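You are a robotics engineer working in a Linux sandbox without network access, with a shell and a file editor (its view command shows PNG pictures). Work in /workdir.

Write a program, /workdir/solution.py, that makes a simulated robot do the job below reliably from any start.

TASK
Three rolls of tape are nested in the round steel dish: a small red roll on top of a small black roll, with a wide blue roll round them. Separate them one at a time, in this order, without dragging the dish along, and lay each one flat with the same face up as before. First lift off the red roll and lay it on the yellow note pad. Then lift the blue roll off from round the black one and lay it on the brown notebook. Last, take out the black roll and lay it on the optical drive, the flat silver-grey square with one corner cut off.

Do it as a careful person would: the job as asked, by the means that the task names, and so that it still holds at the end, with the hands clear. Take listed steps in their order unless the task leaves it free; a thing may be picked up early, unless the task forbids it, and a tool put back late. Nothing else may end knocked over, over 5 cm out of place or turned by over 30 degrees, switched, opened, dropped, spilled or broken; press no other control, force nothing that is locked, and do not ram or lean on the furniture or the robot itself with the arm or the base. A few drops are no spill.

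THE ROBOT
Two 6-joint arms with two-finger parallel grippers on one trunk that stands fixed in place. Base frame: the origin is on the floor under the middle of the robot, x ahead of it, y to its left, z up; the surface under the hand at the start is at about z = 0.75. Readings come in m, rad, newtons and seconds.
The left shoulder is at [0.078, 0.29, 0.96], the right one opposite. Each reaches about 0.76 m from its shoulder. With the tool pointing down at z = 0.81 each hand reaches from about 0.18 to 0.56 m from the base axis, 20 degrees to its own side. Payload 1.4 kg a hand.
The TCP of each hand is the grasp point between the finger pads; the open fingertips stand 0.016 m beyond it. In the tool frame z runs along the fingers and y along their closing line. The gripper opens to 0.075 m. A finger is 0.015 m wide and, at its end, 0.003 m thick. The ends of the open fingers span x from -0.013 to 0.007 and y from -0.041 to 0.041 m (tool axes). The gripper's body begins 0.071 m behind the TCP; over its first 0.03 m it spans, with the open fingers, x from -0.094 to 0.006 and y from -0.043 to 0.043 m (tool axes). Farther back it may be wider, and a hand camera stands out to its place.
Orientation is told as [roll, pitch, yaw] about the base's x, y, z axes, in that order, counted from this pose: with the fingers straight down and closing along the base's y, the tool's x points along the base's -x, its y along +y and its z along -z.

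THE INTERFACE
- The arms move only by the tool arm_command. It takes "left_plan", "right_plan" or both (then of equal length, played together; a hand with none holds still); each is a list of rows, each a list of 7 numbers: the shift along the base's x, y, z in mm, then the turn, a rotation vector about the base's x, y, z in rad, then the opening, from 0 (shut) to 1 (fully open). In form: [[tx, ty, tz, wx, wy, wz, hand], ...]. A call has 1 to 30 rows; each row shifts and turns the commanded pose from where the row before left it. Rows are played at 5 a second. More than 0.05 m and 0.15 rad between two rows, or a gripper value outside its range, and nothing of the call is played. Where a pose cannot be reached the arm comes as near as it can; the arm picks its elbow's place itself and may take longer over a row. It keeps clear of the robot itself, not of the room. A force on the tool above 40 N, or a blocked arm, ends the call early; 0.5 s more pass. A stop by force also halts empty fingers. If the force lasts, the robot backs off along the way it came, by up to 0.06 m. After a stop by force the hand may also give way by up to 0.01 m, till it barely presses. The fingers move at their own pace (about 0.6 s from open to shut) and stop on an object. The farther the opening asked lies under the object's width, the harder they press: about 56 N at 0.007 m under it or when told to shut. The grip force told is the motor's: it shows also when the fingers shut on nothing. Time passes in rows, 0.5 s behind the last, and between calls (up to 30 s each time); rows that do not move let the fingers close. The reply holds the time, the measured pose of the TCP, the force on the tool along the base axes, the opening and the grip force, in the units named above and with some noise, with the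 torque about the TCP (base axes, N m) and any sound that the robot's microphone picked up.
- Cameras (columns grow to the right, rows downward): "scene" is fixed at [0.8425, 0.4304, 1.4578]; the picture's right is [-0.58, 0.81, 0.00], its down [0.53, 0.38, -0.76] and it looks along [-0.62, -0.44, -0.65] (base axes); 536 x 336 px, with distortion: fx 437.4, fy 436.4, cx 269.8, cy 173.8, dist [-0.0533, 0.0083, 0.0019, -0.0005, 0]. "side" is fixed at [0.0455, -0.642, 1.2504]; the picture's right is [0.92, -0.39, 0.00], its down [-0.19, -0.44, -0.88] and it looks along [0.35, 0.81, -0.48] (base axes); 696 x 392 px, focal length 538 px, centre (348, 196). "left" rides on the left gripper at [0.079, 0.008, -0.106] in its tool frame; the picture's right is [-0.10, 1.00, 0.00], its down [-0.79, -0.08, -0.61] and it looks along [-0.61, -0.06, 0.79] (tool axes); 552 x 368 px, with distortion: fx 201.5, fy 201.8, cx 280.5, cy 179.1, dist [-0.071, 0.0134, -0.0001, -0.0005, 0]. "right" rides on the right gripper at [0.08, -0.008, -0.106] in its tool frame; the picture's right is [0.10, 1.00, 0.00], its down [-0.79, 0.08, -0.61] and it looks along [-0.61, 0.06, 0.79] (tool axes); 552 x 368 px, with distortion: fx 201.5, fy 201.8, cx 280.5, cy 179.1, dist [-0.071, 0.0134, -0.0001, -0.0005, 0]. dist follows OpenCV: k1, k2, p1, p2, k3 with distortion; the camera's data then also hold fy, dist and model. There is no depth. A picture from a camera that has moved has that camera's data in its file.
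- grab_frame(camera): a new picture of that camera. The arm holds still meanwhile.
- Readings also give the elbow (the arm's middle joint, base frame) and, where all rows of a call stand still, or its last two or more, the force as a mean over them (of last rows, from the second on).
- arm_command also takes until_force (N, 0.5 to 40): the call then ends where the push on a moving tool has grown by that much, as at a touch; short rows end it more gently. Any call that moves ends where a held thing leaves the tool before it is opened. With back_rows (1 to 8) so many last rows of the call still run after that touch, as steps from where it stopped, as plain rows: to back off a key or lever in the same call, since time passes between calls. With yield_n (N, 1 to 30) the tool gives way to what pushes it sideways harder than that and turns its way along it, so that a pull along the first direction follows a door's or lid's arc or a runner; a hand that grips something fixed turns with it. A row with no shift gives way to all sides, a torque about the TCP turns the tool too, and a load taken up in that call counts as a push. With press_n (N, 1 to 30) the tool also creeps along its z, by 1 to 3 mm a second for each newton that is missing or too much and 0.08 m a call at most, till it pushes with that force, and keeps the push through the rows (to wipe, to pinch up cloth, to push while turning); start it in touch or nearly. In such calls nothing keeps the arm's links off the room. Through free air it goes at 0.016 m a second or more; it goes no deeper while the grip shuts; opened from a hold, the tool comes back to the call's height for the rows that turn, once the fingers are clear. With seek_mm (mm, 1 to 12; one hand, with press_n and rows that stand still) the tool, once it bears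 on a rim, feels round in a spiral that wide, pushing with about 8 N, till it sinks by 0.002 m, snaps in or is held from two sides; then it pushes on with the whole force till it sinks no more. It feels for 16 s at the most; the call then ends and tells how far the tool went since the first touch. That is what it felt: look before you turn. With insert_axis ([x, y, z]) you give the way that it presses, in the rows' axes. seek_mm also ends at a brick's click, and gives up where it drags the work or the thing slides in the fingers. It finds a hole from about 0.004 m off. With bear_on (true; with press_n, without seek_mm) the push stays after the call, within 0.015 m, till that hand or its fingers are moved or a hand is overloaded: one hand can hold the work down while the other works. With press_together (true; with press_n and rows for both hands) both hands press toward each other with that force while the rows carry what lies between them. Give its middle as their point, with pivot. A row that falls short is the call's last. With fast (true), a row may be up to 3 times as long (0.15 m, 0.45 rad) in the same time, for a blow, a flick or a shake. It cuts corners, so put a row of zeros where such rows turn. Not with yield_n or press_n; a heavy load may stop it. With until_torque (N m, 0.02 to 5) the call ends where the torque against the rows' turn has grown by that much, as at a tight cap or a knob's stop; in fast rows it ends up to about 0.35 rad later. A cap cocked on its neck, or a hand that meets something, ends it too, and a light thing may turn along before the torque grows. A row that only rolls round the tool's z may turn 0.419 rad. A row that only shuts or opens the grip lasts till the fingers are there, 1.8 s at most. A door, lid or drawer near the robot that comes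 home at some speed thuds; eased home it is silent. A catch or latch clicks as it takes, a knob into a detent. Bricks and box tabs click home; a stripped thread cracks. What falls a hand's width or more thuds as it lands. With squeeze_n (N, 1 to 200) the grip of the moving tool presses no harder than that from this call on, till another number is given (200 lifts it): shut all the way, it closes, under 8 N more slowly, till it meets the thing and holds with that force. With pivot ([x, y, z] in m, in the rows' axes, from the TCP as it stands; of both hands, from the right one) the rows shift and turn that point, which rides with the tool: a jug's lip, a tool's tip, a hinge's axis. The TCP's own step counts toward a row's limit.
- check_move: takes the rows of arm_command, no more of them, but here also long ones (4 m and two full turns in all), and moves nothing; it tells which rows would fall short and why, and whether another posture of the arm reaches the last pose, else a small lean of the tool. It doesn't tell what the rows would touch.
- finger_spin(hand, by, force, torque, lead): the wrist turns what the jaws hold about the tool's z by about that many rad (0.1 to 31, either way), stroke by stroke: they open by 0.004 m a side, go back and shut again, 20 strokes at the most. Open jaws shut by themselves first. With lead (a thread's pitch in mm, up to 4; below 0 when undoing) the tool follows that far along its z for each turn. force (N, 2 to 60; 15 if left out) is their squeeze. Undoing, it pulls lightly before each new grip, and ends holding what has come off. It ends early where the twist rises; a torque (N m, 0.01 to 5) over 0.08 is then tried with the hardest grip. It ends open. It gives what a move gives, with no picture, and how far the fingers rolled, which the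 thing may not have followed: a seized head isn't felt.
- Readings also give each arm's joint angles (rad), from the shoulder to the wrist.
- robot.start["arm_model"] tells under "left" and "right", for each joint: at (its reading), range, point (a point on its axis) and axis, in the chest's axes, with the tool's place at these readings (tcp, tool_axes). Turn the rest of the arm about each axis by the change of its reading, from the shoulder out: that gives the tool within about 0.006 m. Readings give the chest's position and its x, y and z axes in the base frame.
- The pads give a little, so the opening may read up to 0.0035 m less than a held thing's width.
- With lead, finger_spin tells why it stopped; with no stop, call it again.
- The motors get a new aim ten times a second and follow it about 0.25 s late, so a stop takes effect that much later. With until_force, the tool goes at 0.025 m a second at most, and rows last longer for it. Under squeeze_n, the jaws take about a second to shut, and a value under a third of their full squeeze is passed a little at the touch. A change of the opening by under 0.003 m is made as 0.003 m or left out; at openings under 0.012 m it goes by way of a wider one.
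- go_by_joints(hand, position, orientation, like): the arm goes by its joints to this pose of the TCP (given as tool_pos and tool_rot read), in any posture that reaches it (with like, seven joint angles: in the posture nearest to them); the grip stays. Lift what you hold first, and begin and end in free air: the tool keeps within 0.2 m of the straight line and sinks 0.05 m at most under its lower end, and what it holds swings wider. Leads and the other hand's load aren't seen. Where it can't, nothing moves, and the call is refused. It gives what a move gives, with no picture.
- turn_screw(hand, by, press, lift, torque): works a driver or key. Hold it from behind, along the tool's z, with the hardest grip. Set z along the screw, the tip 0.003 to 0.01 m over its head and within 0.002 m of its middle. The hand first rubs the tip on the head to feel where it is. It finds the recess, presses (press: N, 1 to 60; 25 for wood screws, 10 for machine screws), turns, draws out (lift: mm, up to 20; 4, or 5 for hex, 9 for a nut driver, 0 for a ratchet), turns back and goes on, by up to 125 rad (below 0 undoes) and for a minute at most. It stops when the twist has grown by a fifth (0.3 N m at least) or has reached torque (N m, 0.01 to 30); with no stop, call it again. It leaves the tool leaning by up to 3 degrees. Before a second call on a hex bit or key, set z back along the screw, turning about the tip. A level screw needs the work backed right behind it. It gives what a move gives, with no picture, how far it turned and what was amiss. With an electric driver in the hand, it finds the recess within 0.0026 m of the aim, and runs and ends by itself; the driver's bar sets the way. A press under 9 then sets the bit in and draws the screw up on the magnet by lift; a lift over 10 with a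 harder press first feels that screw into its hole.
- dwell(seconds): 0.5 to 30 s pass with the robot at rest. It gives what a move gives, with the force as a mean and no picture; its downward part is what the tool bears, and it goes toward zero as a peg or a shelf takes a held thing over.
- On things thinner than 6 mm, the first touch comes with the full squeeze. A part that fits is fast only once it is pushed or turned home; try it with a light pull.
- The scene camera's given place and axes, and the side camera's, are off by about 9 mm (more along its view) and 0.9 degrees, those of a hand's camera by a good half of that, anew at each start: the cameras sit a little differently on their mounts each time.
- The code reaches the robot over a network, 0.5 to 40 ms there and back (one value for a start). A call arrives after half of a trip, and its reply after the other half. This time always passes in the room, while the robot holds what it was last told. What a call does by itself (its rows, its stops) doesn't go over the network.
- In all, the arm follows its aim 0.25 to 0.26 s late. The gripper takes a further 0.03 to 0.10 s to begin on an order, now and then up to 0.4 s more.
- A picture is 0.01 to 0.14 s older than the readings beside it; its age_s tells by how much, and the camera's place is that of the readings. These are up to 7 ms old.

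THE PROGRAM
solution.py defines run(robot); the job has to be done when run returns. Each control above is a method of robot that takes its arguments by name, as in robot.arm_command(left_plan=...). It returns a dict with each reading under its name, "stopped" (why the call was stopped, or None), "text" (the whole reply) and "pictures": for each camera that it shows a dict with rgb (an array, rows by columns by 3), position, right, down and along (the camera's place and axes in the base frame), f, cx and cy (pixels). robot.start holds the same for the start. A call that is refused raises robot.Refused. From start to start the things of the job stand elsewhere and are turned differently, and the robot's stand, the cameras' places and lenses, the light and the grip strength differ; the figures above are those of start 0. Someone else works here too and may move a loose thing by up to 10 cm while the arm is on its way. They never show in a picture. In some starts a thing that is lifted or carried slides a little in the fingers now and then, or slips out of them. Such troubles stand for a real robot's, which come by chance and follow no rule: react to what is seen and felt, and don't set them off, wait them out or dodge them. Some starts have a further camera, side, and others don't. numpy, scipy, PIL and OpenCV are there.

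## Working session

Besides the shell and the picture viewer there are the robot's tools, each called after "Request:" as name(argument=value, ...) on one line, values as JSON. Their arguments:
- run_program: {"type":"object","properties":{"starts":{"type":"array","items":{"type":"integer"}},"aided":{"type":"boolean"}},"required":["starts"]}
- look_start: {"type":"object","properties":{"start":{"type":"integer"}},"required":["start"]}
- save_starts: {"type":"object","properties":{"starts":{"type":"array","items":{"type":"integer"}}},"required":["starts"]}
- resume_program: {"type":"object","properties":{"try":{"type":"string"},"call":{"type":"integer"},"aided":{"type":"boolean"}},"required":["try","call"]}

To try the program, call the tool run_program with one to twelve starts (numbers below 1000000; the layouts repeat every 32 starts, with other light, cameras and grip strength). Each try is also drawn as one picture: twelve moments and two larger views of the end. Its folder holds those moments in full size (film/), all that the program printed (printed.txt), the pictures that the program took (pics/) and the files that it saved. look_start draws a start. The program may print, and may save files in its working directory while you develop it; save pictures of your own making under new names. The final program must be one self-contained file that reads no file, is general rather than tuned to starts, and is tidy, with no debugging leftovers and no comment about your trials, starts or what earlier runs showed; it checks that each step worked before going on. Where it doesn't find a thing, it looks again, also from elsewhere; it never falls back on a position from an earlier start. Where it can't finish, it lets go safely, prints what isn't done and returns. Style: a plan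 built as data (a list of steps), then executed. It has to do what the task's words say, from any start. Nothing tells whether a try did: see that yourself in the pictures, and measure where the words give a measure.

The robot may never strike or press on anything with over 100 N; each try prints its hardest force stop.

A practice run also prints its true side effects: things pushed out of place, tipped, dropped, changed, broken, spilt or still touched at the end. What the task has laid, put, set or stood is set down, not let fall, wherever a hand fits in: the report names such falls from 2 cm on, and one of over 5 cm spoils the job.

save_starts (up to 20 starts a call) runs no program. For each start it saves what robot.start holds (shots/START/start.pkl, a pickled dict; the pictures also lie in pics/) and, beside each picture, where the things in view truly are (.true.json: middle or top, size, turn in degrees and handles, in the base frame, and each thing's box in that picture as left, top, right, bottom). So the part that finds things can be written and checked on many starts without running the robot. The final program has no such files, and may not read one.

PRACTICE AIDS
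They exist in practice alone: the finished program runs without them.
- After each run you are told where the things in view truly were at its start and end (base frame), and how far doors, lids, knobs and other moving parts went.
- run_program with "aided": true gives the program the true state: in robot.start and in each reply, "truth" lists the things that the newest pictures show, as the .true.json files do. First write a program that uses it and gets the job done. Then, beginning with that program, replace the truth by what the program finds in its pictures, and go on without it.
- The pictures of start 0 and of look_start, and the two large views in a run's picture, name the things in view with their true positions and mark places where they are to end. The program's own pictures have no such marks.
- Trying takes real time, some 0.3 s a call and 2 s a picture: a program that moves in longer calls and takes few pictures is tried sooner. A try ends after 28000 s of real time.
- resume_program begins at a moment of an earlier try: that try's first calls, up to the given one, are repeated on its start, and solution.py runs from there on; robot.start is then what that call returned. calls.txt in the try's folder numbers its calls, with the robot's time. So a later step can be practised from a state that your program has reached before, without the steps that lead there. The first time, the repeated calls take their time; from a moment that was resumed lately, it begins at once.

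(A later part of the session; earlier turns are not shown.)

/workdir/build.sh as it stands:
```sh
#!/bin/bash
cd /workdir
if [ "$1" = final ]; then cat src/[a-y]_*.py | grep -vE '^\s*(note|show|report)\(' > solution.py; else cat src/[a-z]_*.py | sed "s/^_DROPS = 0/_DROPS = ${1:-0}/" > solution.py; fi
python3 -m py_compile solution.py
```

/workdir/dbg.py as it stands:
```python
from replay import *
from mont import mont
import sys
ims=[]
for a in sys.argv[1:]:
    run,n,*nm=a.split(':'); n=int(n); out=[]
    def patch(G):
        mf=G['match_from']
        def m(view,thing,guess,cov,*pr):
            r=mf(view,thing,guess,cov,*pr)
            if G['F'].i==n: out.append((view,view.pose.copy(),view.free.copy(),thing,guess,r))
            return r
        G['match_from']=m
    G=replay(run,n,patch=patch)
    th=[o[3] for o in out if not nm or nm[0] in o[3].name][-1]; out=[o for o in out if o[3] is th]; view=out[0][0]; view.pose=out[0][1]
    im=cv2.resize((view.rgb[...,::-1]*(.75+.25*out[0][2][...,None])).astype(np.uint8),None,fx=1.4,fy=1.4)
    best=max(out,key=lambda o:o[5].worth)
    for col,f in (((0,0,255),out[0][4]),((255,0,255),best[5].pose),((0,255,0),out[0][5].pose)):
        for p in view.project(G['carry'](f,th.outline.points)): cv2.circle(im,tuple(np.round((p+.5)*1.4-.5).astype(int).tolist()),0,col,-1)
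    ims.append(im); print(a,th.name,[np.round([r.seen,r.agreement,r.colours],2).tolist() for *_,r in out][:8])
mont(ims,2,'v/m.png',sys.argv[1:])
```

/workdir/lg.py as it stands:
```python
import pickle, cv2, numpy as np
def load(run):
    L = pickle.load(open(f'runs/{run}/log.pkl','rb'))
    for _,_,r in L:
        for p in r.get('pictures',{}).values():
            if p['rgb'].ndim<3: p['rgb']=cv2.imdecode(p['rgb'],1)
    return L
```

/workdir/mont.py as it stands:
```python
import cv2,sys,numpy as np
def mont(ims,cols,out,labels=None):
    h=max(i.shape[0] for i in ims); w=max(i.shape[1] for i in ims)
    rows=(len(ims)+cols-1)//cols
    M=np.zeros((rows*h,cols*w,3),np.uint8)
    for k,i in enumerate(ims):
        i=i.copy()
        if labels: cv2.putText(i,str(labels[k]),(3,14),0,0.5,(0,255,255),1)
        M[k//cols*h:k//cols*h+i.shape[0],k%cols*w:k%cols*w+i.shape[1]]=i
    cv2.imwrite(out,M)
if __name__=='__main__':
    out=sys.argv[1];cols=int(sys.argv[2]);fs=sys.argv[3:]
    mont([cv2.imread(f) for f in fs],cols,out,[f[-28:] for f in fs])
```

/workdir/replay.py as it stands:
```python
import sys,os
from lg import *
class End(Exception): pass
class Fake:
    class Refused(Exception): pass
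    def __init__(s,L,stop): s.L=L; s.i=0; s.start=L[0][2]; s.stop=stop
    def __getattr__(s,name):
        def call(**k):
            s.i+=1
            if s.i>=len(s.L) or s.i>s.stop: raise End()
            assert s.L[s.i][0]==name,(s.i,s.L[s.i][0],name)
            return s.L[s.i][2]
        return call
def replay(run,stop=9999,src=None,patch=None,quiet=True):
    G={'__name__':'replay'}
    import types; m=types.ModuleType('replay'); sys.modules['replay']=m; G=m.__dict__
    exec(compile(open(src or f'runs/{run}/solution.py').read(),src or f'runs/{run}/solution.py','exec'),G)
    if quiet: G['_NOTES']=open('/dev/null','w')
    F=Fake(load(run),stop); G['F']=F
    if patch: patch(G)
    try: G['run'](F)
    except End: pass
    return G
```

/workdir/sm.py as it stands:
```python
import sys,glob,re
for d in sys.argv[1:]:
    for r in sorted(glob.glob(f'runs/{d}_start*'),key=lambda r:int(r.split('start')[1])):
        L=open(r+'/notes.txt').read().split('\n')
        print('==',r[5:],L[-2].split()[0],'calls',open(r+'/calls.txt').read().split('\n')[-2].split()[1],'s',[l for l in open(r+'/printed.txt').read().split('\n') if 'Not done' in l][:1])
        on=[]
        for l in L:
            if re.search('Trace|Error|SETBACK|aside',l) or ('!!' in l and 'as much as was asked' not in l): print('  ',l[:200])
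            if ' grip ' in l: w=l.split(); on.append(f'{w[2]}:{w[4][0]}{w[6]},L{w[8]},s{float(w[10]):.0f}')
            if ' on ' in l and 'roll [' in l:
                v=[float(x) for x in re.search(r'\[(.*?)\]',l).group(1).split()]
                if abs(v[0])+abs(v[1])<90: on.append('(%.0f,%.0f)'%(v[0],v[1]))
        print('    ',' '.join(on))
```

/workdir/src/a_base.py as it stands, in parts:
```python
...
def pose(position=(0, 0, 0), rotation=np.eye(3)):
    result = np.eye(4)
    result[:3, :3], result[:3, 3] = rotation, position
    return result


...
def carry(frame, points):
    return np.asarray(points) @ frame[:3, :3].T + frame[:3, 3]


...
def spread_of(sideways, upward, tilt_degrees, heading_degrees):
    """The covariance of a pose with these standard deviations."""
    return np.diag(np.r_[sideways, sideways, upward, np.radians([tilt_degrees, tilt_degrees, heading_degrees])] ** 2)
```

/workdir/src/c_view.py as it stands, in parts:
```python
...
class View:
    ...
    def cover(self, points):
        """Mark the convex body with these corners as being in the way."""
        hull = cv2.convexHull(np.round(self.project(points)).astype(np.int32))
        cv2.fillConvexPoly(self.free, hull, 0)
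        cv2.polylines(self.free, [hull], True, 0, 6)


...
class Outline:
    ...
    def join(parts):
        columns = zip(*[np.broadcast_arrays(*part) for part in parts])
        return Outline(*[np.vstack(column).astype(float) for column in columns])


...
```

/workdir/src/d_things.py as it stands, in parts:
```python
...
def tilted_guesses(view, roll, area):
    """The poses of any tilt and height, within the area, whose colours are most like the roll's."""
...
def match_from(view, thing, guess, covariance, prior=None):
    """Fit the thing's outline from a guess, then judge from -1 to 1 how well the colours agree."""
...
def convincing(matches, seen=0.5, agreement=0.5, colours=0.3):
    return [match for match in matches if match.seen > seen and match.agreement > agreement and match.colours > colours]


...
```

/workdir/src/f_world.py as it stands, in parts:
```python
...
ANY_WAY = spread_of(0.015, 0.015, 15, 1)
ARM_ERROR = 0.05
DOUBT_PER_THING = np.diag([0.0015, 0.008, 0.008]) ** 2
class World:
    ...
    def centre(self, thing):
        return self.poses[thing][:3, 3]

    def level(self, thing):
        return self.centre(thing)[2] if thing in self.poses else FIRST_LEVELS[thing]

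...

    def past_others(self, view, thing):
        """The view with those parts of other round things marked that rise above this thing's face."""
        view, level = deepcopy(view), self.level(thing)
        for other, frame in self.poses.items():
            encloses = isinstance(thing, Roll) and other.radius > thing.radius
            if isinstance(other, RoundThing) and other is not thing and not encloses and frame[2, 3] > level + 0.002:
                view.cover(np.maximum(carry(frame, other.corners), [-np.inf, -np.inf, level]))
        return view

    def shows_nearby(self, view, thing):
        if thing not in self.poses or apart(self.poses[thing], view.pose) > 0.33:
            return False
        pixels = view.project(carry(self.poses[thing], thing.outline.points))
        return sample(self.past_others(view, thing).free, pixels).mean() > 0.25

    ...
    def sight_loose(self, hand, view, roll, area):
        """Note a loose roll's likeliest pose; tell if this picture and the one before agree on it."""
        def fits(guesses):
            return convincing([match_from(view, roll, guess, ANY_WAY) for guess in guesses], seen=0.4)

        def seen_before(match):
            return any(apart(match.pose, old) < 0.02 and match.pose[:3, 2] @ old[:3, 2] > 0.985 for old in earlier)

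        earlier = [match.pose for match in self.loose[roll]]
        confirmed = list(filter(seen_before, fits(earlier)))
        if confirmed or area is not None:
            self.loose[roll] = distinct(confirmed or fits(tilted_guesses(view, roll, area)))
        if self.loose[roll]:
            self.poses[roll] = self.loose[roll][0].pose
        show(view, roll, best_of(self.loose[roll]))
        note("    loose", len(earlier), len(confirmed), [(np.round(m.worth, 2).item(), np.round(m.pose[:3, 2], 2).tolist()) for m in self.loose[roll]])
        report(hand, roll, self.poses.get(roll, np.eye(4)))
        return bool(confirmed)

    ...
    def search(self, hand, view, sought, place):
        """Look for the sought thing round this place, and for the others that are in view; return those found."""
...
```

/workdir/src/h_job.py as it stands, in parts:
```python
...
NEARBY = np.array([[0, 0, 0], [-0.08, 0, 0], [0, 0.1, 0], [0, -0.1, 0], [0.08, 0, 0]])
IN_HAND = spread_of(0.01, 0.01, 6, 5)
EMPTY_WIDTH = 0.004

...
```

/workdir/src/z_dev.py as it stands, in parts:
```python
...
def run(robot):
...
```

Request:
run_program(starts=[4], aided=true)

```text
start 4: the program ran to its end; ended at 342 s after 270 calls; force stops 0; side effects: none; picture: runs/019_start4/film.png
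truly, at the start (base frame, m): insulating tape middle [0.4, -0.12, 0.792], turned -90.0 degrees; sticky notes middle [0.458, -0.352, 0.755], turned -140.0 degrees; masking tape middle [0.4, -0.12, 0.776], turned -90.0 degrees; brown notebook middle [0.6, -0.098, 0.753], turned 38.0 degrees; insulating tape middle [0.4, -0.12, 0.773], turned -90.0 degrees; optical drive middle [0.393, 0.073, 0.756], turned -176.0 degrees; steel parts dish middle [0.4, -0.12, 0.771], turned -90.0 degrees; brown notebook cover middle [0.6, -0.098, 0.758], turned to -0.0 degrees (shut 0.0, open 180.0)
truly, at the end (base frame, m): insulating tape middle [0.458, -0.351, 0.769], turned -99.0 degrees; sticky notes middle [0.458, -0.352, 0.755], turned -140.0 degrees; masking tape middle [0.598, -0.097, 0.771], turned -113.0 degrees; brown notebook middle [0.6, -0.098, 0.753], turned 38.0 degrees; insulating tape middle [0.393, 0.074, 0.772], turned -94.0 degrees; optical drive middle [0.393, 0.073, 0.756], turned -176.0 degrees
truly, parts that move: brown notebook cover turns from 0 (shut) to 180 (open) degrees: -0 at the start, -0 to -0 on the way, -0 at the end; green notebook cover turns from 0 (shut) to 180 (open) degrees: -0 at the start, -0 to -0 on the way, -0 at the end
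Setback in 'lay the red roll on the yellow note pad': dev drop
Setback in 'lay the blue roll on the brown notebook': dev drop
Setback in 'lay the black roll on the optical drive': dev drop
Setback in 'lay the black roll on the optical drive': the right arm stopped: stopped in row 11 (right hand): the held thing left the tool; the commanded pose is now the measured one
Setback in 'lay the black roll on the optical drive': the black roll is not where it was
Setback in 'lay the black roll on the optical drive': the black roll is not where it was
Setback in 'lay the black roll on the optical drive': the black roll is not where it was
```

```bash
cd /workdir && awk '/DEV DROP black/{f=1} f' runs/019_start4/notes.txt | awk '/see (brown|yellow|blue|steel|opti|red)/{skip=1;next} skip&&/ at /{skip=0;next} {skip=0;print}' | cut -c1-150 | grep -v "  loose 1 1"| head -90
```

```text
151 DEV DROP black roll 7
152 SETBACK dev drop
156   see black roll [1.   0.84 0.96]
156     loose 0 0 [(0.8, [0.02, -0.25, 0.97]), (0.79, [-0.67, -0.29, 0.68]), (0.6, [-0.27, -0.38, 0.88]), (0.56, [-0.75, -0.11, 0.65])]
156     at [0.409, -0.006, 0.782] tilt 14 err [-5.3 -3.8  3.7] r lift -1.2 skew [-2.08 -1.02] sd [1.5 0.6 0.6] elbow 1.23
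158   see black roll [1.   0.8  0.92]
158     loose 4 2 [(0.73, [-0.05, -0.35, 0.93])]
158     at [0.412, -0.012, 0.776] tilt 21 err [-1.9 -9.9 -2.2] r lift -3.3 skew [-1.66 -1.83] sd [1.8 0.6 0.6] elbow 1.62
158 on black roll [-15.58  78.33  13.35]
158 grip black roll right side 0 lean 15 swing 15 depth 0.014 cost 2.799
161   see black roll [1.   0.66 0.73]
161     at [0.411, -0.005, 0.777] tilt 20 err [-2.6 -2.9 -1.1] r lift -2.8 skew [-1.26 -2.18] sd [1.4 0.4 0.5] elbow 1.85
165   see black roll [1.   0.52 0.73]
165     at [0.413, 0.002, 0.777] tilt 13 err [-0.7  3.7 -1.5] r lift -2.8 skew [-1.26 -2.18] sd [1.4 0.4 0.5] elbow 1.75
165 miss [ 7.51 -2.67 -3.41]
168   see black roll [1.   0.87 0.92]
168     at [0.411, -0.004, 0.777] tilt 19 err [-3.4 -1.6 -1.1] r lift -2.8 skew [-1.26 -2.18] sd [1.4 0.4 0.5] elbow 1.66
168 miss [-6.79  4.57  3.43]
171   see black roll [1.   0.65 0.7 ]
171     at [0.412, -0.004, 0.778] tilt 20 err [-2.  -2.4 -0.6] r lift -2.8 skew [-1.26 -2.18] sd [1.4 0.4 0.5] elbow 1.76
171 miss [ 0.64  2.71 -0.  ]
173   see black roll [1.   0.67 0.71]
173     at [0.413, -0.006, 0.777] tilt 20 err [-1.1 -3.7 -1.1] r lift -2.8 skew [-1.26 -2.18] sd [1.4 0.4 0.5] elbow 1.74
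173 miss [-0.82  2.68 -1.41]
178   see black roll [1.   0.58 0.75]
178     at [0.412, -0.003, 0.778] tilt 16 err [-1.9 -0.8 -0.8] r lift -2.8 skew [-1.26 -2.18] sd [1.4 0.4 0.5] elbow 1.74
178 miss [-0.74 -2.61 -1.33]
179 down [-1.28 -1.92 -2.55]
181   see black roll [1.   0.58 0.75]
181     loose 1 0 [(0.44, [0.0, -0.28, 0.96])]
181     at [0.412, -0.003, 0.778] tilt 16 err [-1.9 -0.8 -0.8] r lift -2.8 skew [-1.26 -2.18] sd [1.4 0.4 0.5] elbow 1.70
181 down [0.73 1.92 0.36]
183 shut 0.0594
184   see black roll None
185 held [-3.66 -2.76  2.21] [6.99 0.02] 0.0594
186    !! 229.7 ['stopped in row 11 (right hand): the held thing left the tool; the commanded pose is now the measured one']
186 SETBACK the right arm stopped: stopped in row 11 (right hand): the held thing left the tool; the commanded pose is now the measured one
190   see black roll [1.   0.81 0.93]
190     loose 0 0 [(0.75, [-0.1, -0.17, 0.98]), (0.75, [-0.43, -0.62, 0.65]), (0.73, [0.06, -0.2, 0.98]), (0.65, [-0.06, -0.47, 0.88]), (0.53, [-0.12,
190     at [0.414, -0.017, 0.775] tilt 11 err [-1.3  0.8 -0.8] r lift -2.8 skew [-1.26 -2.18] sd [2.  0.6 0.7] elbow 1.20
192   see black roll [1.   0.76 0.97]
192     loose 6 5 [(0.73, [-0.06, -0.23, 0.97])]
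192     at [0.411, -0.021, 0.776] tilt 14 err [-3.6 -3.   0.1] r lift -2.6 skew [-1.49 -1.89] sd [1.8 0.6 0.6] elbow 1.49
192 on black roll [-16.61  92.93  12.62]
192 grip black roll right side 0 lean 15 swing 30 depth 0.014 cost 3.291
195   see black roll [1.   0.76 0.97]
195     loose 1 0 [(0.73, [-0.06, -0.23, 0.97])]
195     at [0.411, -0.021, 0.776] tilt 14 err [-3.6 -3.   0.1] r lift -3.3 skew [-1.51 -1.68] sd [1.4 0.4 0.4] elbow 1.78
195 SETBACK the black roll is not where it was
200   see black roll [1.   0.76 0.95]
200     loose 0 0 [(0.73, [-0.03, -0.19, 0.98]), (0.72, [-0.61, -0.48, 0.63]), (0.69, [-0.01, -0.34, 0.94]), (0.62, [-0.74, -0.25, 0.63]), (0.61, [-0.
200     at [0.411, -0.019, 0.776] tilt 11 err [-4.  -0.9  0.8] r lift -3.3 skew [-1.51 -1.68] sd [2.  0.6 0.6] elbow 1.33
202   see black roll [1.   0.66 0.7 ]
202     loose 5 3 [(0.46, [0.03, -0.12, 0.99])]
202     at [0.419, -0.018, 0.777] tilt 7 err [ 3.8 -0.3  1.6] r lift -3.0 skew [-1.46 -1.9 ] sd [1.9 0.6 0.6] elbow 1.14
202 on black roll [-15.43  93.71  14.09]
202 grip black roll right side 0 lean 15 swing 15 depth 0.014 cost 3.035
205   see black roll [1.   0.65 0.68]
205     at [0.411, -0.019, 0.777] tilt 13 err [-3.9 -0.9  1. ] r lift -1.8 skew [-1.84 -1.7 ] sd [1.2 0.3 0.3] elbow 1.53
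209   see black roll [1.   0.65 0.68]
209     loose 1 0 [(0.44, [0.02, -0.23, 0.97])]
209     at [0.411, -0.019, 0.777] tilt 13 err [-3.9 -0.9  1. ] r lift -1.8 skew [-1.84 -1.7 ] sd [1.2 0.3 0.3] elbow 1.70
209 SETBACK the black roll is not where it was
214   see black roll [1.   0.76 0.96]
214     loose 0 0 [(0.73, [-0.08, -0.14, 0.99]), (0.73, [-0.62, -0.36, 0.7]), (0.71, [-0.12, -0.32, 0.94]), (0.66, [-0.69, -0.23, 0.68]), (0.47, [-0.1
214     at [0.412, -0.019, 0.775] tilt 9 err [-3.3 -0.9 -0. ] r lift -1.8 skew [-1.84 -1.7 ] sd [1.9 0.5 0.6] elbow 1.31
216   see black roll [1.   0.64 0.7 ]
216     loose 5 3 [(0.45, [0.01, -0.08, 1.0])]
216     at [0.419, -0.02, 0.778] tilt 5 err [ 3.6 -1.6  2.4] r lift -2.7 skew [-1.59 -1.9 ] sd [1.9 0.6 0.6] elbow 1.21
216 on black roll [-15.35  94.53  14.89]
216 grip black roll right side 0 lean 15 swing 30 depth 0.014 cost 3.323
219   see black roll [1.   0.64 0.7 ]
219     loose 1 0 [(0.45, [0.01, -0.08, 1.0])]
219     at [0.419, -0.02, 0.778] tilt 5 err [ 3.6 -1.6  2.4] r lift -1.6 skew [-1.85 -1.69] sd [1.2 0.3 0.4] elbow 1.49
219 SETBACK the black roll is not where it was
224   see black roll [1.   0.79 0.97]
224     loose 0 0 [(0.77, [-0.07, -0.2, 0.98]), (0.75, [-0.61, -0.42, 0.67]), (0.64, [-0.7, -0.27, 0.66])]
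224     at [0.412, -0.018, 0.776] tilt 12 err [-3.2 -0.4  0.5] r lift -1.6 skew [-1.85 -1.69] sd [2.  0.5 0.6] elbow 1.28
226   see black roll [1.   0.7  0.96]
226     loose 3 1 [(0.67, [-0.05, -0.21, 0.98])]
226     at [0.411, -0.022, 0.776] tilt 13 err [-4.  -3.7  0.7] r lift -3.0 skew [-1.56 -1.87] sd [1.9 0.6 0.6] elbow 1.59
226 on black roll [-16.04  92.94  13.18]
226 grip black roll right side 0 lean 15 swing 30 depth 0.014 cost 3.287
229   see black roll [1.   0.52 0.51]
229     at [0.412, -0.024, 0.774] tilt 17 err [-3.2 -5.8 -1.3] r lift -3.5 skew [-1.55 -1.69] sd [1.4 0.4 0.4] elbow 1.75
234   see black roll [1.   0.52 0.51]
234     loose 1 0 [(0.26, [0.05, -0.28, 0.96])]
234     at [0.412, -0.024, 0.774] tilt 17 err [-3.2 -5.8 -1.3] r lift -3.5 skew [-1.55 -1.69] sd [1.4 0.4 0.4] elbow 1.69
234 miss [ 0.16  1.22 -0.88]
235 down [ 0.68 -0.62 -0.88]
```

```bash
cd /workdir && python3 - <<'E'
import cv2,subprocess
subprocess.run('python3 dbg.py 019_start4:165:black 019_start4:181:black 019_start4:195:black 019_start4:202:black 019_start4:184:black 019_start4:209:black',shell=True)
E
```

```text
Setback in 'lay the red roll on the yellow note pad': dev drop
Setback in 'lay the blue roll on the brown notebook': dev drop
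Setback in 'lay the black roll on the optical drive': dev drop
019_start4:165:black black roll [[1.0, 0.52, 0.73]]
Setback in 'lay the red roll on the yellow note pad': dev drop
Setback in 'lay the blue roll on the brown notebook': dev drop
Setback in 'lay the black roll on the optical drive': dev drop
019_start4:181:black black roll [[1.0, 0.44, 0.68]]
Setback in 'lay the red roll on the yellow note pad': dev drop
Setback in 'lay the blue roll on the brown notebook': dev drop
Setback in 'lay the black roll on the optical drive': dev drop
Setback in 'lay the black roll on the optical drive': the right arm stopped: stopped in row 11 (right hand): the held thing left the tool; the commanded pose is now the measured one
Setback in 'lay the black roll on the optical drive': the black roll is not where it was
019_start4:195:black black roll [[1.0, 0.5, 0.52]]
Setback in 'lay the red roll on the yellow note pad': dev drop
Setback in 'lay the blue roll on the brown notebook': dev drop
Setback in 'lay the black roll on the optical drive': dev drop
Setback in 'lay the black roll on the optical drive': the right arm stopped: stopped in row 11 (right hand): the held thing left the tool; the commanded pose is now the measured one
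Setback in 'lay the black roll on the optical drive': the black roll is not where it was
019_start4:202:black black roll [[1.0, 0.66, 0.7], [1.0, 0.52, 0.58], [1.0, 0.65, 0.67], [1.0, 0.3, 0.4], [1.0, 0.66, 0.69]]
Setback in 'lay the red roll on the yellow note pad': dev drop
Setback in 'lay the blue roll on the brown notebook': dev drop
Setback in 'lay the black roll on the optical drive': dev drop
019_start4:184:black black roll [[1.0, 0.41, 0.64], [1.0, 0.19, 0.2], [1.0, 0.23, 0.1], [1.0, 0.22, 0.1], [0.99, 0.3, 0.25], [1.0, 0.16, 0.31], [1.0, 0.26, 0.27], [1.0, 0.22, 0.12]]
Setback in 'lay the red roll on the yellow note pad': dev drop
Setback in 'lay the blue roll on the brown notebook': dev drop
Setback in 'lay the black roll on the optical drive': dev drop
Setback in 'lay the black roll on the optical drive': the right arm stopped: stopped in row 11 (right hand): the held thing left the tool; the commanded pose is now the measured one
Setback in 'lay the black roll on the optical drive': the black roll is not where it was
Setback in 'lay the black roll on the optical drive': the black roll is not where it was
019_start4:209:black black roll [[1.0, 0.48, 0.5]]
```

View /workdir/v/m.png

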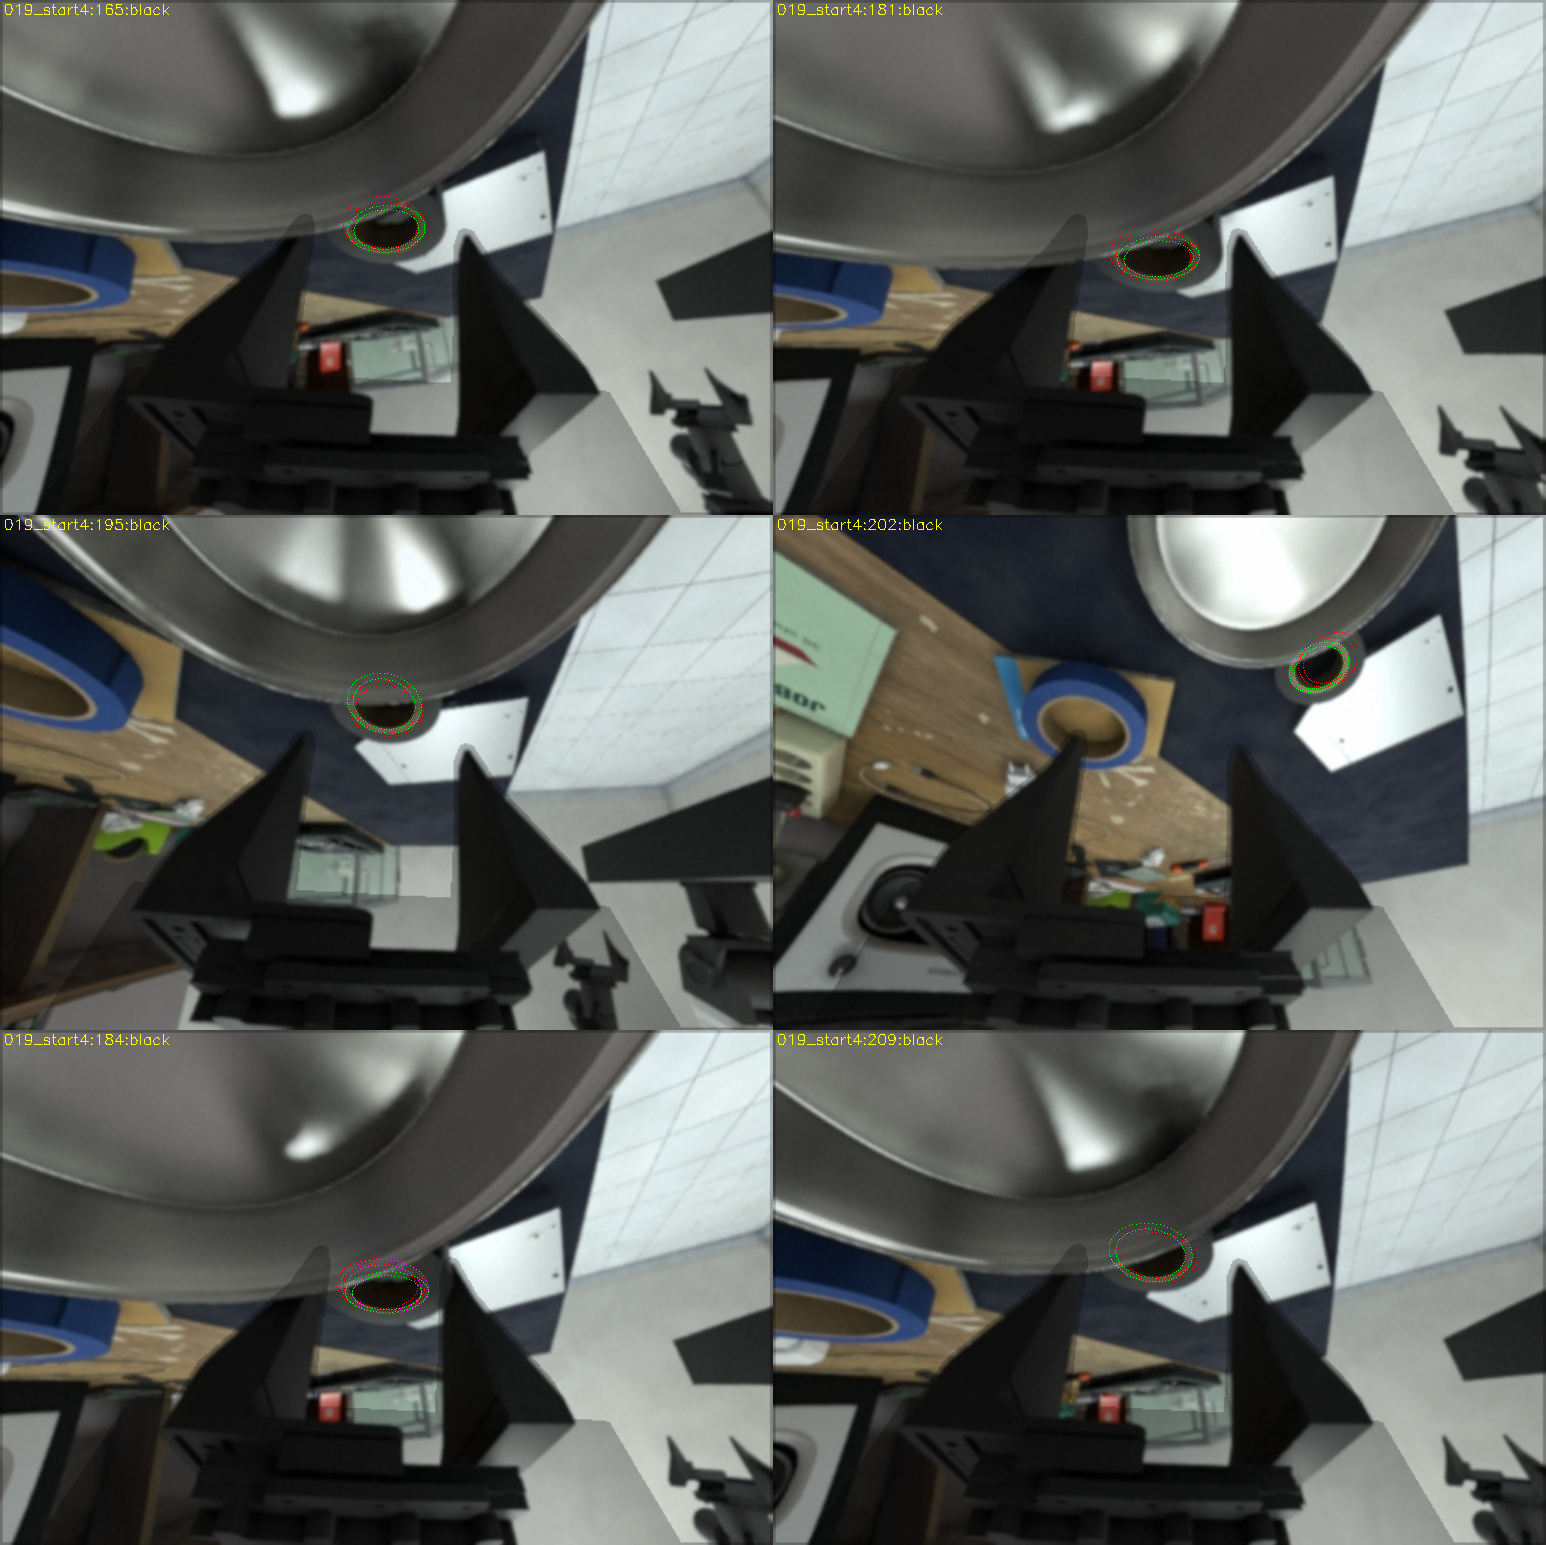

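```bash
cd /workdir && cat > ed.py <<'E'
def sub(f,a,b,n=1):
    f='src/'+f; s=open(f).read(); assert s.count(a)==n,(f,a,s.count(a)); open(f,'w').write(s.replace(a,b))
def between(f,a,b,new):
    f='src/'+f; s=open(f).read(); i=s.index(a); j=s.index(b,i) if b else len(s); open(f,'w').write(s[:i]+new+s[j:])
E
python3 - <<'E'
from ed import *
between('f_world.py','    def past_others','    def shows_nearby','''    def hides(self, other, thing, camera):
        """Whether a round thing may be in the way of a thing's face; a roll shows within and before wider ones."""
        if other is thing or not isinstance(other, RoundThing) or self.level(other) < self.level(thing) + 0.002:
            return False
        if not isinstance(thing, Roll) or other.radius <= thing.radius:
            return True
        away = (self.poses.get(thing, self.poses[other])[:3, 3] - self.centre(other))[:2]
        return np.linalg.norm(away) > other.radius and away @ (camera - self.centre(thing))[:2] < 0

    def past_others(self, view, thing):
        """The view with those parts of other round things marked that rise above this thing's face."""
        view = deepcopy(view)
        for other, frame in self.poses.items():
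            if self.hides(other, thing, view.pose[:3, 3]):
                view.cover(np.maximum(carry(frame, other.corners), [-np.inf, -np.inf, self.level(thing)]))
        return view

''')
sub('f_world.py','''        def fits(guesses):
            return convincing([match_from(view, roll, guess, ANY_WAY) for guess in guesses], seen=0.4)
''','''        def fits(picture, guesses):
            covariance = NEARLY_KNOWN if area is None else ANY_WAY
            return convincing([match_from(picture, roll, guess, covariance) for guess in guesses], seen=0.35)
''')
sub('f_world.py','fits(earlier)))','fits(self.past_others(view, roll), earlier)))')
sub('f_world.py','fits(tilted_guesses(view, roll, area))','fits(view, tilted_guesses(view, roll, area))')
sub('f_world.py','ARM_ERROR = 0.05','NEARLY_KNOWN = spread_of(0.01, 0.01, 6, 5)\nARM_ERROR = 0.05')
sub('h_job.py','IN_HAND = spread_of(0.01, 0.01, 6, 5)\n','')
sub('h_job.py','IN_HAND','NEARLY_KNOWN',2)
E
./build.sh 100
```

```text
(no output)
```

Request:
run_program(starts=[9,10,14,15,16,17], aided=true)

```text
start 9: the program ran to its end; ended at 317 s after 224 calls; force stops 0; side effects: none; picture: runs/020_start9/film.png
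truly, at the start (base frame, m): insulating tape middle [0.45, -0.054, 0.792], turned -90.0 degrees; sticky notes middle [0.516, -0.244, 0.755], turned -99.0 degrees; masking tape middle [0.45, -0.054, 0.776], turned -90.0 degrees; brown notebook middle [0.642, -0.169, 0.753], turned 16.0 degrees; insulating tape middle [0.45, -0.054, 0.773], turned -90.0 degrees; optical drive middle [0.474, 0.16, 0.756], turned 20.0 degrees; steel parts dish middle [0.45, -0.054, 0.771], turned -90.0 degrees; brown notebook cover middle [0.642, -0.169, 0.758], turned to -0.0 degrees (shut 0.0, open 180.0)
truly, at the end (base frame, m): insulating tape middle [0.513, -0.246, 0.769], turned -120.0 degrees; sticky notes middle [0.516, -0.244, 0.755], turned -99.0 degrees; masking tape middle [0.643, -0.171, 0.771], turned -117.0 degrees; brown notebook middle [0.642, -0.169, 0.753], turned 16.0 degrees; insulating tape middle [0.474, 0.159, 0.772], turned -65.0 degrees; optical drive middle [0.474, 0.16, 0.756], turned 20.0 degrees
truly, parts that move: brown notebook cover turns from 0 (shut) to 180 (open) degrees: -0 at the start, -0 to -0 on the way, -0 at the end; green notebook cover turns from 0 (shut) to 180 (open) degrees: -0 at the start, -0 to -0 on the way, -0 at the end; memory clip on the battery side slides from 0 (shut) to 4 (open) mm: 0 at the start, 0 to 0 on the way, 0 at the end
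Setback in 'lay the red roll on the yellow note pad': dev drop
Setback in 'lay the blue roll on the brown notebook': dev drop
Setback in 'lay the black roll on the optical drive': dev drop

start 10: the program ran to its end; ended at 239 s after 161 calls; force stops 0; side effects: none; picture: runs/020_start10/film.png
truly, at the start (base frame, m): insulating tape middle [0.4, -0.004, 0.792], turned -90.0 degrees; sticky notes middle [0.515, -0.274, 0.755], turned 53.0 degrees; masking tape middle [0.4, -0.004, 0.776], turned -90.0 degrees; brown notebook middle [0.587, -0.045, 0.753], turned 91.0 degrees; insulating tape middle [0.4, -0.004, 0.773], turned -90.0 degrees; optical drive middle [0.381, 0.232, 0.756], turned -141.0 degrees; steel parts dish middle [0.4, -0.004, 0.771], turned -90.0 degrees; brown notebook cover middle [0.587, -0.045, 0.758], turned to -0.0 degrees (shut 0.0, open 180.0); usb charger middle [0.754, -0.088, 0.764], turned 124.0 degrees
truly, at the end (base frame, m): insulating tape middle [0.518, -0.274, 0.769], turned -136.0 degrees; sticky notes middle [0.515, -0.274, 0.755], turned 53.0 degrees; masking tape middle [0.587, -0.044, 0.771], turned -109.0 degrees; brown notebook middle [0.587, -0.045, 0.753], turned 91.0 degrees; insulating tape middle [0.383, 0.228, 0.772], turned -55.0 degrees; optical drive middle [0.381, 0.232, 0.756], turned -141.0 degrees
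truly, parts that move: brown notebook cover turns from 0 (shut) to 180 (open) degrees: -0 at the start, -0 to -0 on the way, -0 at the end; green notebook cover turns from 0 (shut) to 180 (open) degrees: -0 at the start, -0 to -0 on the way, -0 at the end
Setback in 'lay the red roll on the yellow note pad': dev drop
Setback in 'lay the blue roll on the brown notebook': dev drop
Setback in 'lay the black roll on the optical drive': dev drop

start 14: the program ran to its end; ended at 346 s after 261 calls; force stops 0; side effects: none; picture: runs/020_start14/film.png
truly, at the start (base frame, m): insulating tape middle [0.4, -0.082, 0.792], turned -90.0 degrees; sticky notes middle [0.45, -0.226, 0.755], turned -49.0 degrees; masking tape middle [0.4, -0.082, 0.776], turned -90.0 degrees; brown notebook middle [0.595, -0.112, 0.753], turned 89.0 degrees; insulating tape middle [0.4, -0.082, 0.773], turned -90.0 degrees; optical drive middle [0.561, 0.086, 0.756], turned -4.0 degrees; steel parts dish middle [0.4, -0.082, 0.771], turned -90.0 degrees; brown notebook cover middle [0.595, -0.112, 0.758], turned to -0.0 degrees (shut 0.0, open 180.0)
truly, at the end (base frame, m): insulating tape middle [0.453, -0.227, 0.769], turned -112.0 degrees; sticky notes middle [0.45, -0.226, 0.755], turned -49.0 degrees; masking tape middle [0.588, -0.115, 0.771], turned -80.0 degrees; brown notebook middle [0.595, -0.112, 0.753], turned 89.0 degrees; insulating tape middle [0.563, 0.085, 0.772], turned -65.0 degrees; optical drive middle [0.561, 0.086, 0.756], turned -4.0 degrees
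truly, parts that move: brown notebook cover turns from 0 (shut) to 180 (open) degrees: -0 at the start, -0 to -0 on the way, -0 at the end; green notebook cover turns from 0 (shut) to 180 (open) degrees: -0 at the start, -0 to -0 on the way, -0 at the end
Setback in 'lay the red roll on the yellow note pad': dev drop
Setback in 'lay the blue roll on the brown notebook': dev drop
Setback in 'lay the black roll on the optical drive': dev drop
Setback in 'lay the black roll on the optical drive': the black roll is not where it was

start 15: the program ran to its end; ended at 328 s after 254 calls; force stops 0; side effects: none; picture: runs/020_start15/film.png
truly, at the start (base frame, m): insulating tape middle [0.4, -0.006, 0.792], turned -90.0 degrees; sticky notes middle [0.521, -0.221, 0.755], turned 97.0 degrees; masking tape middle [0.4, -0.006, 0.776], turned -90.0 degrees; brown notebook middle [0.581, -0.047, 0.753], turned -129.0 degrees; insulating tape middle [0.4, -0.006, 0.773], turned -90.0 degrees; optical drive middle [0.439, 0.218, 0.756], turned -95.0 degrees; steel parts dish middle [0.4, -0.006, 0.771], turned -90.0 degrees; brown notebook cover middle [0.581, -0.048, 0.758], turned to -0.0 degrees (shut 0.0, open 180.0)
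truly, at the end (base frame, m): insulating tape middle [0.521, -0.22, 0.769], turned -127.0 degrees; sticky notes middle [0.521, -0.221, 0.755], turned 97.0 degrees; masking tape middle [0.582, -0.047, 0.771], turned -151.0 degrees; brown notebook middle [0.581, -0.047, 0.753], turned -129.0 degrees; insulating tape middle [0.443, 0.218, 0.772], turned 5.0 degrees; optical drive middle [0.439, 0.218, 0.756], turned -95.0 degrees
truly, parts that move: brown notebook cover turns from 0 (shut) to 180 (open) degrees: -0 at the start, -0 to -0 on the way, -0 at the end; green notebook cover turns from 0 (shut) to 180 (open) degrees: -0 at the start, -0 to -0 on the way, -0 at the end; laptop lid turns from 0 (shut) to 130 (open) degrees: -0 at the start, -0 to -0 on the way, -0 at the end
Setback in 'lay the red roll on the yellow note pad': dev drop
Setback in 'lay the blue roll on the brown notebook': dev drop
Setback in 'lay the black roll on the optical drive': dev drop

start 16: the program ran to its end; ended at 344 s after 261 calls; force stops 0; side effects: none; picture: runs/020_start16/film.png
truly, at the start (base frame, m): insulating tape middle [0.393, 0.01, 0.792], turned -90.0 degrees; sticky notes middle [0.52, -0.265, 0.755], turned 160.0 degrees; masking tape middle [0.393, 0.01, 0.776], turned -90.0 degrees; brown notebook middle [0.533, 0.003, 0.753], turned 179.0 degrees; insulating tape middle [0.393, 0.01, 0.773], turned -90.0 degrees; optical drive middle [0.527, 0.268, 0.756], turned 133.0 degrees; steel parts dish middle [0.393, 0.01, 0.771], turned -90.0 degrees; brown notebook cover middle [0.533, 0.003, 0.758], turned to -0.0 degrees (shut 0.0, open 180.0)
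truly, at the end (base frame, m): insulating tape middle [0.52, -0.264, 0.769], turned -133.0 degrees; sticky notes middle [0.52, -0.265, 0.755], turned 160.0 degrees; masking tape middle [0.533, 0.006, 0.771], turned -40.0 degrees; brown notebook middle [0.533, 0.003, 0.753], turned 179.0 degrees; insulating tape middle [0.53, 0.271, 0.772], turned -88.0 degrees; optical drive middle [0.527, 0.268, 0.756], turned 133.0 degrees
truly, parts that move: brown notebook cover turns from 0 (shut) to 180 (open) degrees: -0 at the start, -0 to -0 on the way, -0 at the end; green notebook cover turns from 0 (shut) to 180 (open) degrees: -0 at the start, -0 to -0 on the way, -0 at the end; laptop lid turns from 0 (shut) to 130 (open) degrees: -0 at the start, -0 to -0 on the way, -0 at the end; memory clip on the battery side slides from 0 (shut) to 4 (open) mm: 0 at the start, 0 to 0 on the way, 0 at the end
Setback in 'lay the red roll on the yellow note pad': dev drop
Setback in 'lay the blue roll on the brown notebook': dev drop
Setback in 'lay the black roll on the optical drive': dev drop

start 17: the program ran to its end; ended at 247 s after 189 calls; force stops 0; side effects: insulating tape tipped; picture: runs/020_start17/film.png
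truly, at the start (base frame, m): insulating tape middle [0.4, -0.262, 0.792], turned -90.0 degrees; sticky notes middle [0.463, -0.517, 0.755], turned -99.0 degrees; masking tape middle [0.4, -0.262, 0.776], turned -90.0 degrees; brown notebook middle [0.548, -0.282, 0.753], turned 5.0 degrees; insulating tape middle [0.4, -0.262, 0.773], turned -90.0 degrees; optical drive middle [0.539, -0.093, 0.756], turned -9.0 degrees; steel parts dish middle [0.4, -0.262, 0.771], turned -90.0 degrees; brown notebook cover middle [0.548, -0.282, 0.758], turned to -0.0 degrees (shut 0.0, open 180.0)
truly, at the end (base frame, m): insulating tape middle [0.465, -0.519, 0.769], turned -130.0 degrees; sticky notes middle [0.463, -0.517, 0.755], turned -99.0 degrees; masking tape middle [0.548, -0.283, 0.771], turned -75.0 degrees; brown notebook middle [0.548, -0.282, 0.753], turned 5.0 degrees; insulating tape middle [0.542, -0.09, 0.772], turned 40.0 degrees; optical drive middle [0.539, -0.093, 0.756], turned -9.0 degrees
truly, parts that move: brown notebook cover turns from 0 (shut) to 180 (open) degrees: -0 at the start, -0 to -0 on the way, -0 at the end; green notebook cover turns from 0 (shut) to 180 (open) degrees: -0 at the start, -0 to -0 on the way, -0 at the end
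Setback in 'lay the red roll on the yellow note pad': dev drop
Setback in 'lay the blue roll on the brown notebook': dev drop
Setback in 'lay the black roll on the optical drive': dev drop
Setback in 'lay the black roll on the optical drive': the black roll is not where it was
```

```bash
cd /workdir && python3 sm.py 020; cat > lo.py <<'E'
import sys,re
# print the lines of one roll after each drop, until it is gripped
for r in sys.argv[1:]:
    L=open(f'runs/{r}/notes.txt').read().split('\n'); print('==',r); on=False
    for i,l in enumerate(L):
        if 'DEV DROP' in l or 'left the tool' in l: on=True; print(l[:100]); k=0
        elif on and ' loose ' in l:
            k+=1
            if k<=int(__import__('os').environ.get('K',3)): print('   ',L[i-1][:50],'|',' '.join(L[i+1].split()[1:])[:62])
        elif on and re.search(' grip | shut |SETB|aside',l) and 'dev drop' not in l:
            print('   ',l[:100]); on=' shut ' not in l
E
python3 lo.py 020_start17; python3 - <<'E'
from lg import *
L=load('020_start17')
for i,(n,k,r) in enumerate(L):
    if 'truth' in r and n=='grab_frame':
        T=r['truth']['things'] if isinstance(r['truth'],dict) else r['truth']
        if i>130 and i<165 or i>183: print(i,[{a:(np.round(b,3).tolist() if not isinstance(b,(str,dict)) else b) for a,b in t.items() if a in('centre','size','yaw','up','tilt','normal')} for t in T if 'insul' in t['name']])
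print(T[0].keys())
E
```

```text
== 020_start9 222 calls 316.7 s []
   31 SETBACK dev drop
   98 SETBACK dev drop
   174 SETBACK dev drop
     red:r0,L15,s0 red:r0,L15,s0 (-2,3) blue:r-1,L30,s0 blue:r-1,L30,s0 (1,-1) black:l0,L20,s0 black:l0,L20,s0 (-1,-1) (0,-1) (-2,3)
== 020_start10 159 calls 239.2 s []
   28 SETBACK dev drop
   90 SETBACK dev drop
   132 SETBACK dev drop
     red:r0,L15,s0 red:r0,L15,s0 (1,-2) blue:r1,L30,s0 (2,-0) black:l0,L15,s0 (1,2) (1,0) (0,-3)
== 020_start14 259 calls 345.9 s []
   39 SETBACK dev drop
   108 SETBACK dev drop
   190 SETBACK dev drop
   203 SETBACK the black roll is not where it was
     red:r0,L15,s0 red:r0,L15,s0 (1,-2) blue:r-1,L20,s0 blue:r1,L20,s0 (-3,7) black:l0,L25,s0 black:l0,L30,s0 black:l0,L30,s0 black:l0,L30,s0 (3,-0) (-5,4) (1,-2)
== 020_start15 252 calls 328.0 s []
   31 SETBACK dev drop
   98 SETBACK dev drop
   174 SETBACK dev drop
     red:r0,L15,s0 red:r0,L15,s0 (-1,-1) blue:r-1,L25,s0 blue:r-1,L20,s0 (-2,1) black:l0,L15,s0 black:l0,L15,s-60 (-0,1) (-2,2) (-2,-1) red:r0,L15,s0 (2,-7)
== 020_start16 259 calls 344.0 s []
   33 SETBACK dev drop
   103 SETBACK dev drop
   174 SETBACK dev drop
     red:r0,L15,s0 red:r0,L15,s0 (-0,-2) blue:r-1,L25,s0 blue:l1,L20,s0 blue:l1,L15,s0 (-0,-1) black:l0,L15,s0 black:l0,L15,s60 (1,-4) (-0,-2) (0,-3) red:r0,L15,s0 (1,1)
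== 020_start17 187 calls 247.1 s []
   28 SETBACK dev drop
   90 SETBACK dev drop
   132 SETBACK dev drop
   142 SETBACK the black roll is not where it was
     red:r0,L15,s0 red:r0,L15,s0 (1,-2) blue:r-1,L15,s0 (0,-0) black:r0,L15,s0 black:r0,L15,s-60 black:r0,L15,s-45 (1,1) (0,-1) (1,-2)
== 020_start17
27 DEV DROP red roll 3
    32   see red roll [1.   0.9  0.95] | at [0.433, -0.289, 0.81] tilt 5 err [-0.2 0.2 0.5] r lift -2.1
    34   see red roll [1.   0.89 0.89] | at [0.427, -0.29, 0.811] tilt 4 err [-6. -0.7 1. ] r lift -1.9
    34 grip red roll right side 0 lean 15 swing 0 depth 0.012 cost 1.835
    37   see red roll [1.   0.87 0.9 ] | at [0.433, -0.288, 0.809] tilt 4 err [-0.2 1.1 -0.1] r lift -2
    45 shut 0.0602
89 DEV DROP blue roll 4
    117 grip black roll right side 0 lean 15 swing 0 depth 0.014 cost 1.714
    129 shut 0.0606
131 DEV DROP black roll 5
    137   see black roll [1.   0.97 0.93] | at [0.503, -0.178, 0.778] tilt 14 err [-0.6 2.9 2.4] r lift -2
    139   see black roll [1.   0.99 0.96] | at [0.499, -0.187, 0.777] tilt 14 err [-4.7 -6.2 1.3] r lift -
    139 grip black roll right side 0 lean 15 swing -60 depth 0.014 cost 4.362
    142   see black roll [1.   0.99 0.96] | at [0.499, -0.187, 0.777] tilt 14 err [-4.7 -6.2 1.3] r lift -
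    142 SETBACK the black roll is not where it was
    149 grip black roll right side 0 lean 15 swing -45 depth 0.014 cost 4.215
    161 shut 0.0597
137 [{'centre': [0.465, -0.519, 0.769], 'size': [0.062, 0.062, 0.019], 'yaw': -130.0, 'tilt': 0}, {'centre': [0.504, -0.181, 0.766], 'size': [0.062, 0.062, 0.019], 'yaw': -15.0, 'tilt': 166}]
139 [{'centre': [0.465, -0.519, 0.769], 'size': [0.062, 0.062, 0.019], 'yaw': -130.0, 'tilt': 0}, {'centre': [0.504, -0.181, 0.766], 'size': [0.062, 0.062, 0.019], 'yaw': -15.0, 'tilt': 166}]
142 [{'centre': [0.465, -0.519, 0.769], 'size': [0.062, 0.062, 0.019], 'yaw': -130.0, 'tilt': 0}, {'centre': [0.504, -0.181, 0.766], 'size': [0.062, 0.062, 0.019], 'yaw': -15.0, 'tilt': 166}]
147 [{'centre': [0.465, -0.519, 0.769], 'size': [0.062, 0.062, 0.019], 'yaw': -130.0, 'tilt': 0}, {'centre': [0.504, -0.181, 0.766], 'size': [0.062, 0.062, 0.019], 'yaw': -15.0, 'tilt': 166}]
149 [{'centre': [0.465, -0.519, 0.769], 'size': [0.062, 0.062, 0.019], 'yaw': -130.0, 'tilt': 0}, {'centre': [0.504, -0.181, 0.766], 'size': [0.062, 0.062, 0.019], 'yaw': -15.0, 'tilt': 166}]
152 [{'centre': [0.465, -0.519, 0.769], 'size': [0.062, 0.062, 0.019], 'yaw': -130.0, 'tilt': 0}, {'centre': [0.504, -0.181, 0.766], 'size': [0.062, 0.062, 0.019], 'yaw': -15.0, 'tilt': 166}]
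156 [{'centre': [0.465, -0.519, 0.769], 'size': [0.062, 0.062, 0.019], 'yaw': -130.0, 'tilt': 0}, {'centre': [0.504, -0.181, 0.766], 'size': [0.062, 0.062, 0.019], 'yaw': -15.0, 'tilt': 166}]
159 [{'centre': [0.465, -0.519, 0.769], 'size': [0.062, 0.062, 0.019], 'yaw': -130.0, 'tilt': 0}, {'centre': [0.504, -0.181, 0.766], 'size': [0.062, 0.062, 0.019], 'yaw': -15.0, 'tilt': 166}]
162 [{'centre': [0.465, -0.519, 0.769], 'size': [0.062, 0.062, 0.019], 'yaw': -130.0, 'tilt': 0}, {'centre': [0.506, -0.18, 0.767], 'size': [0.062, 0.062, 0.019], 'yaw': -15.0, 'tilt': 166}]
184 [{'centre': [0.465, -0.519, 0.769], 'size': [0.062, 0.062, 0.019], 'yaw': -130.0, 'tilt': 0}, {'centre': [0.542, -0.09, 0.772], 'size': [0.062, 0.062, 0.019], 'yaw': 40.0, 'tilt': 180}]
187 [{'centre': [0.465, -0.519, 0.769], 'size': [0.062, 0.062, 0.019], 'yaw': -130.0, 'tilt': 0}, {'centre': [0.542, -0.09, 0.772], 'size': [0.062, 0.062, 0.019], 'yaw': 40.0, 'tilt': 180}]
dict_keys(['name', 'centre', 'size', 'yaw', 'tilt', 'foot_top_z'])
```

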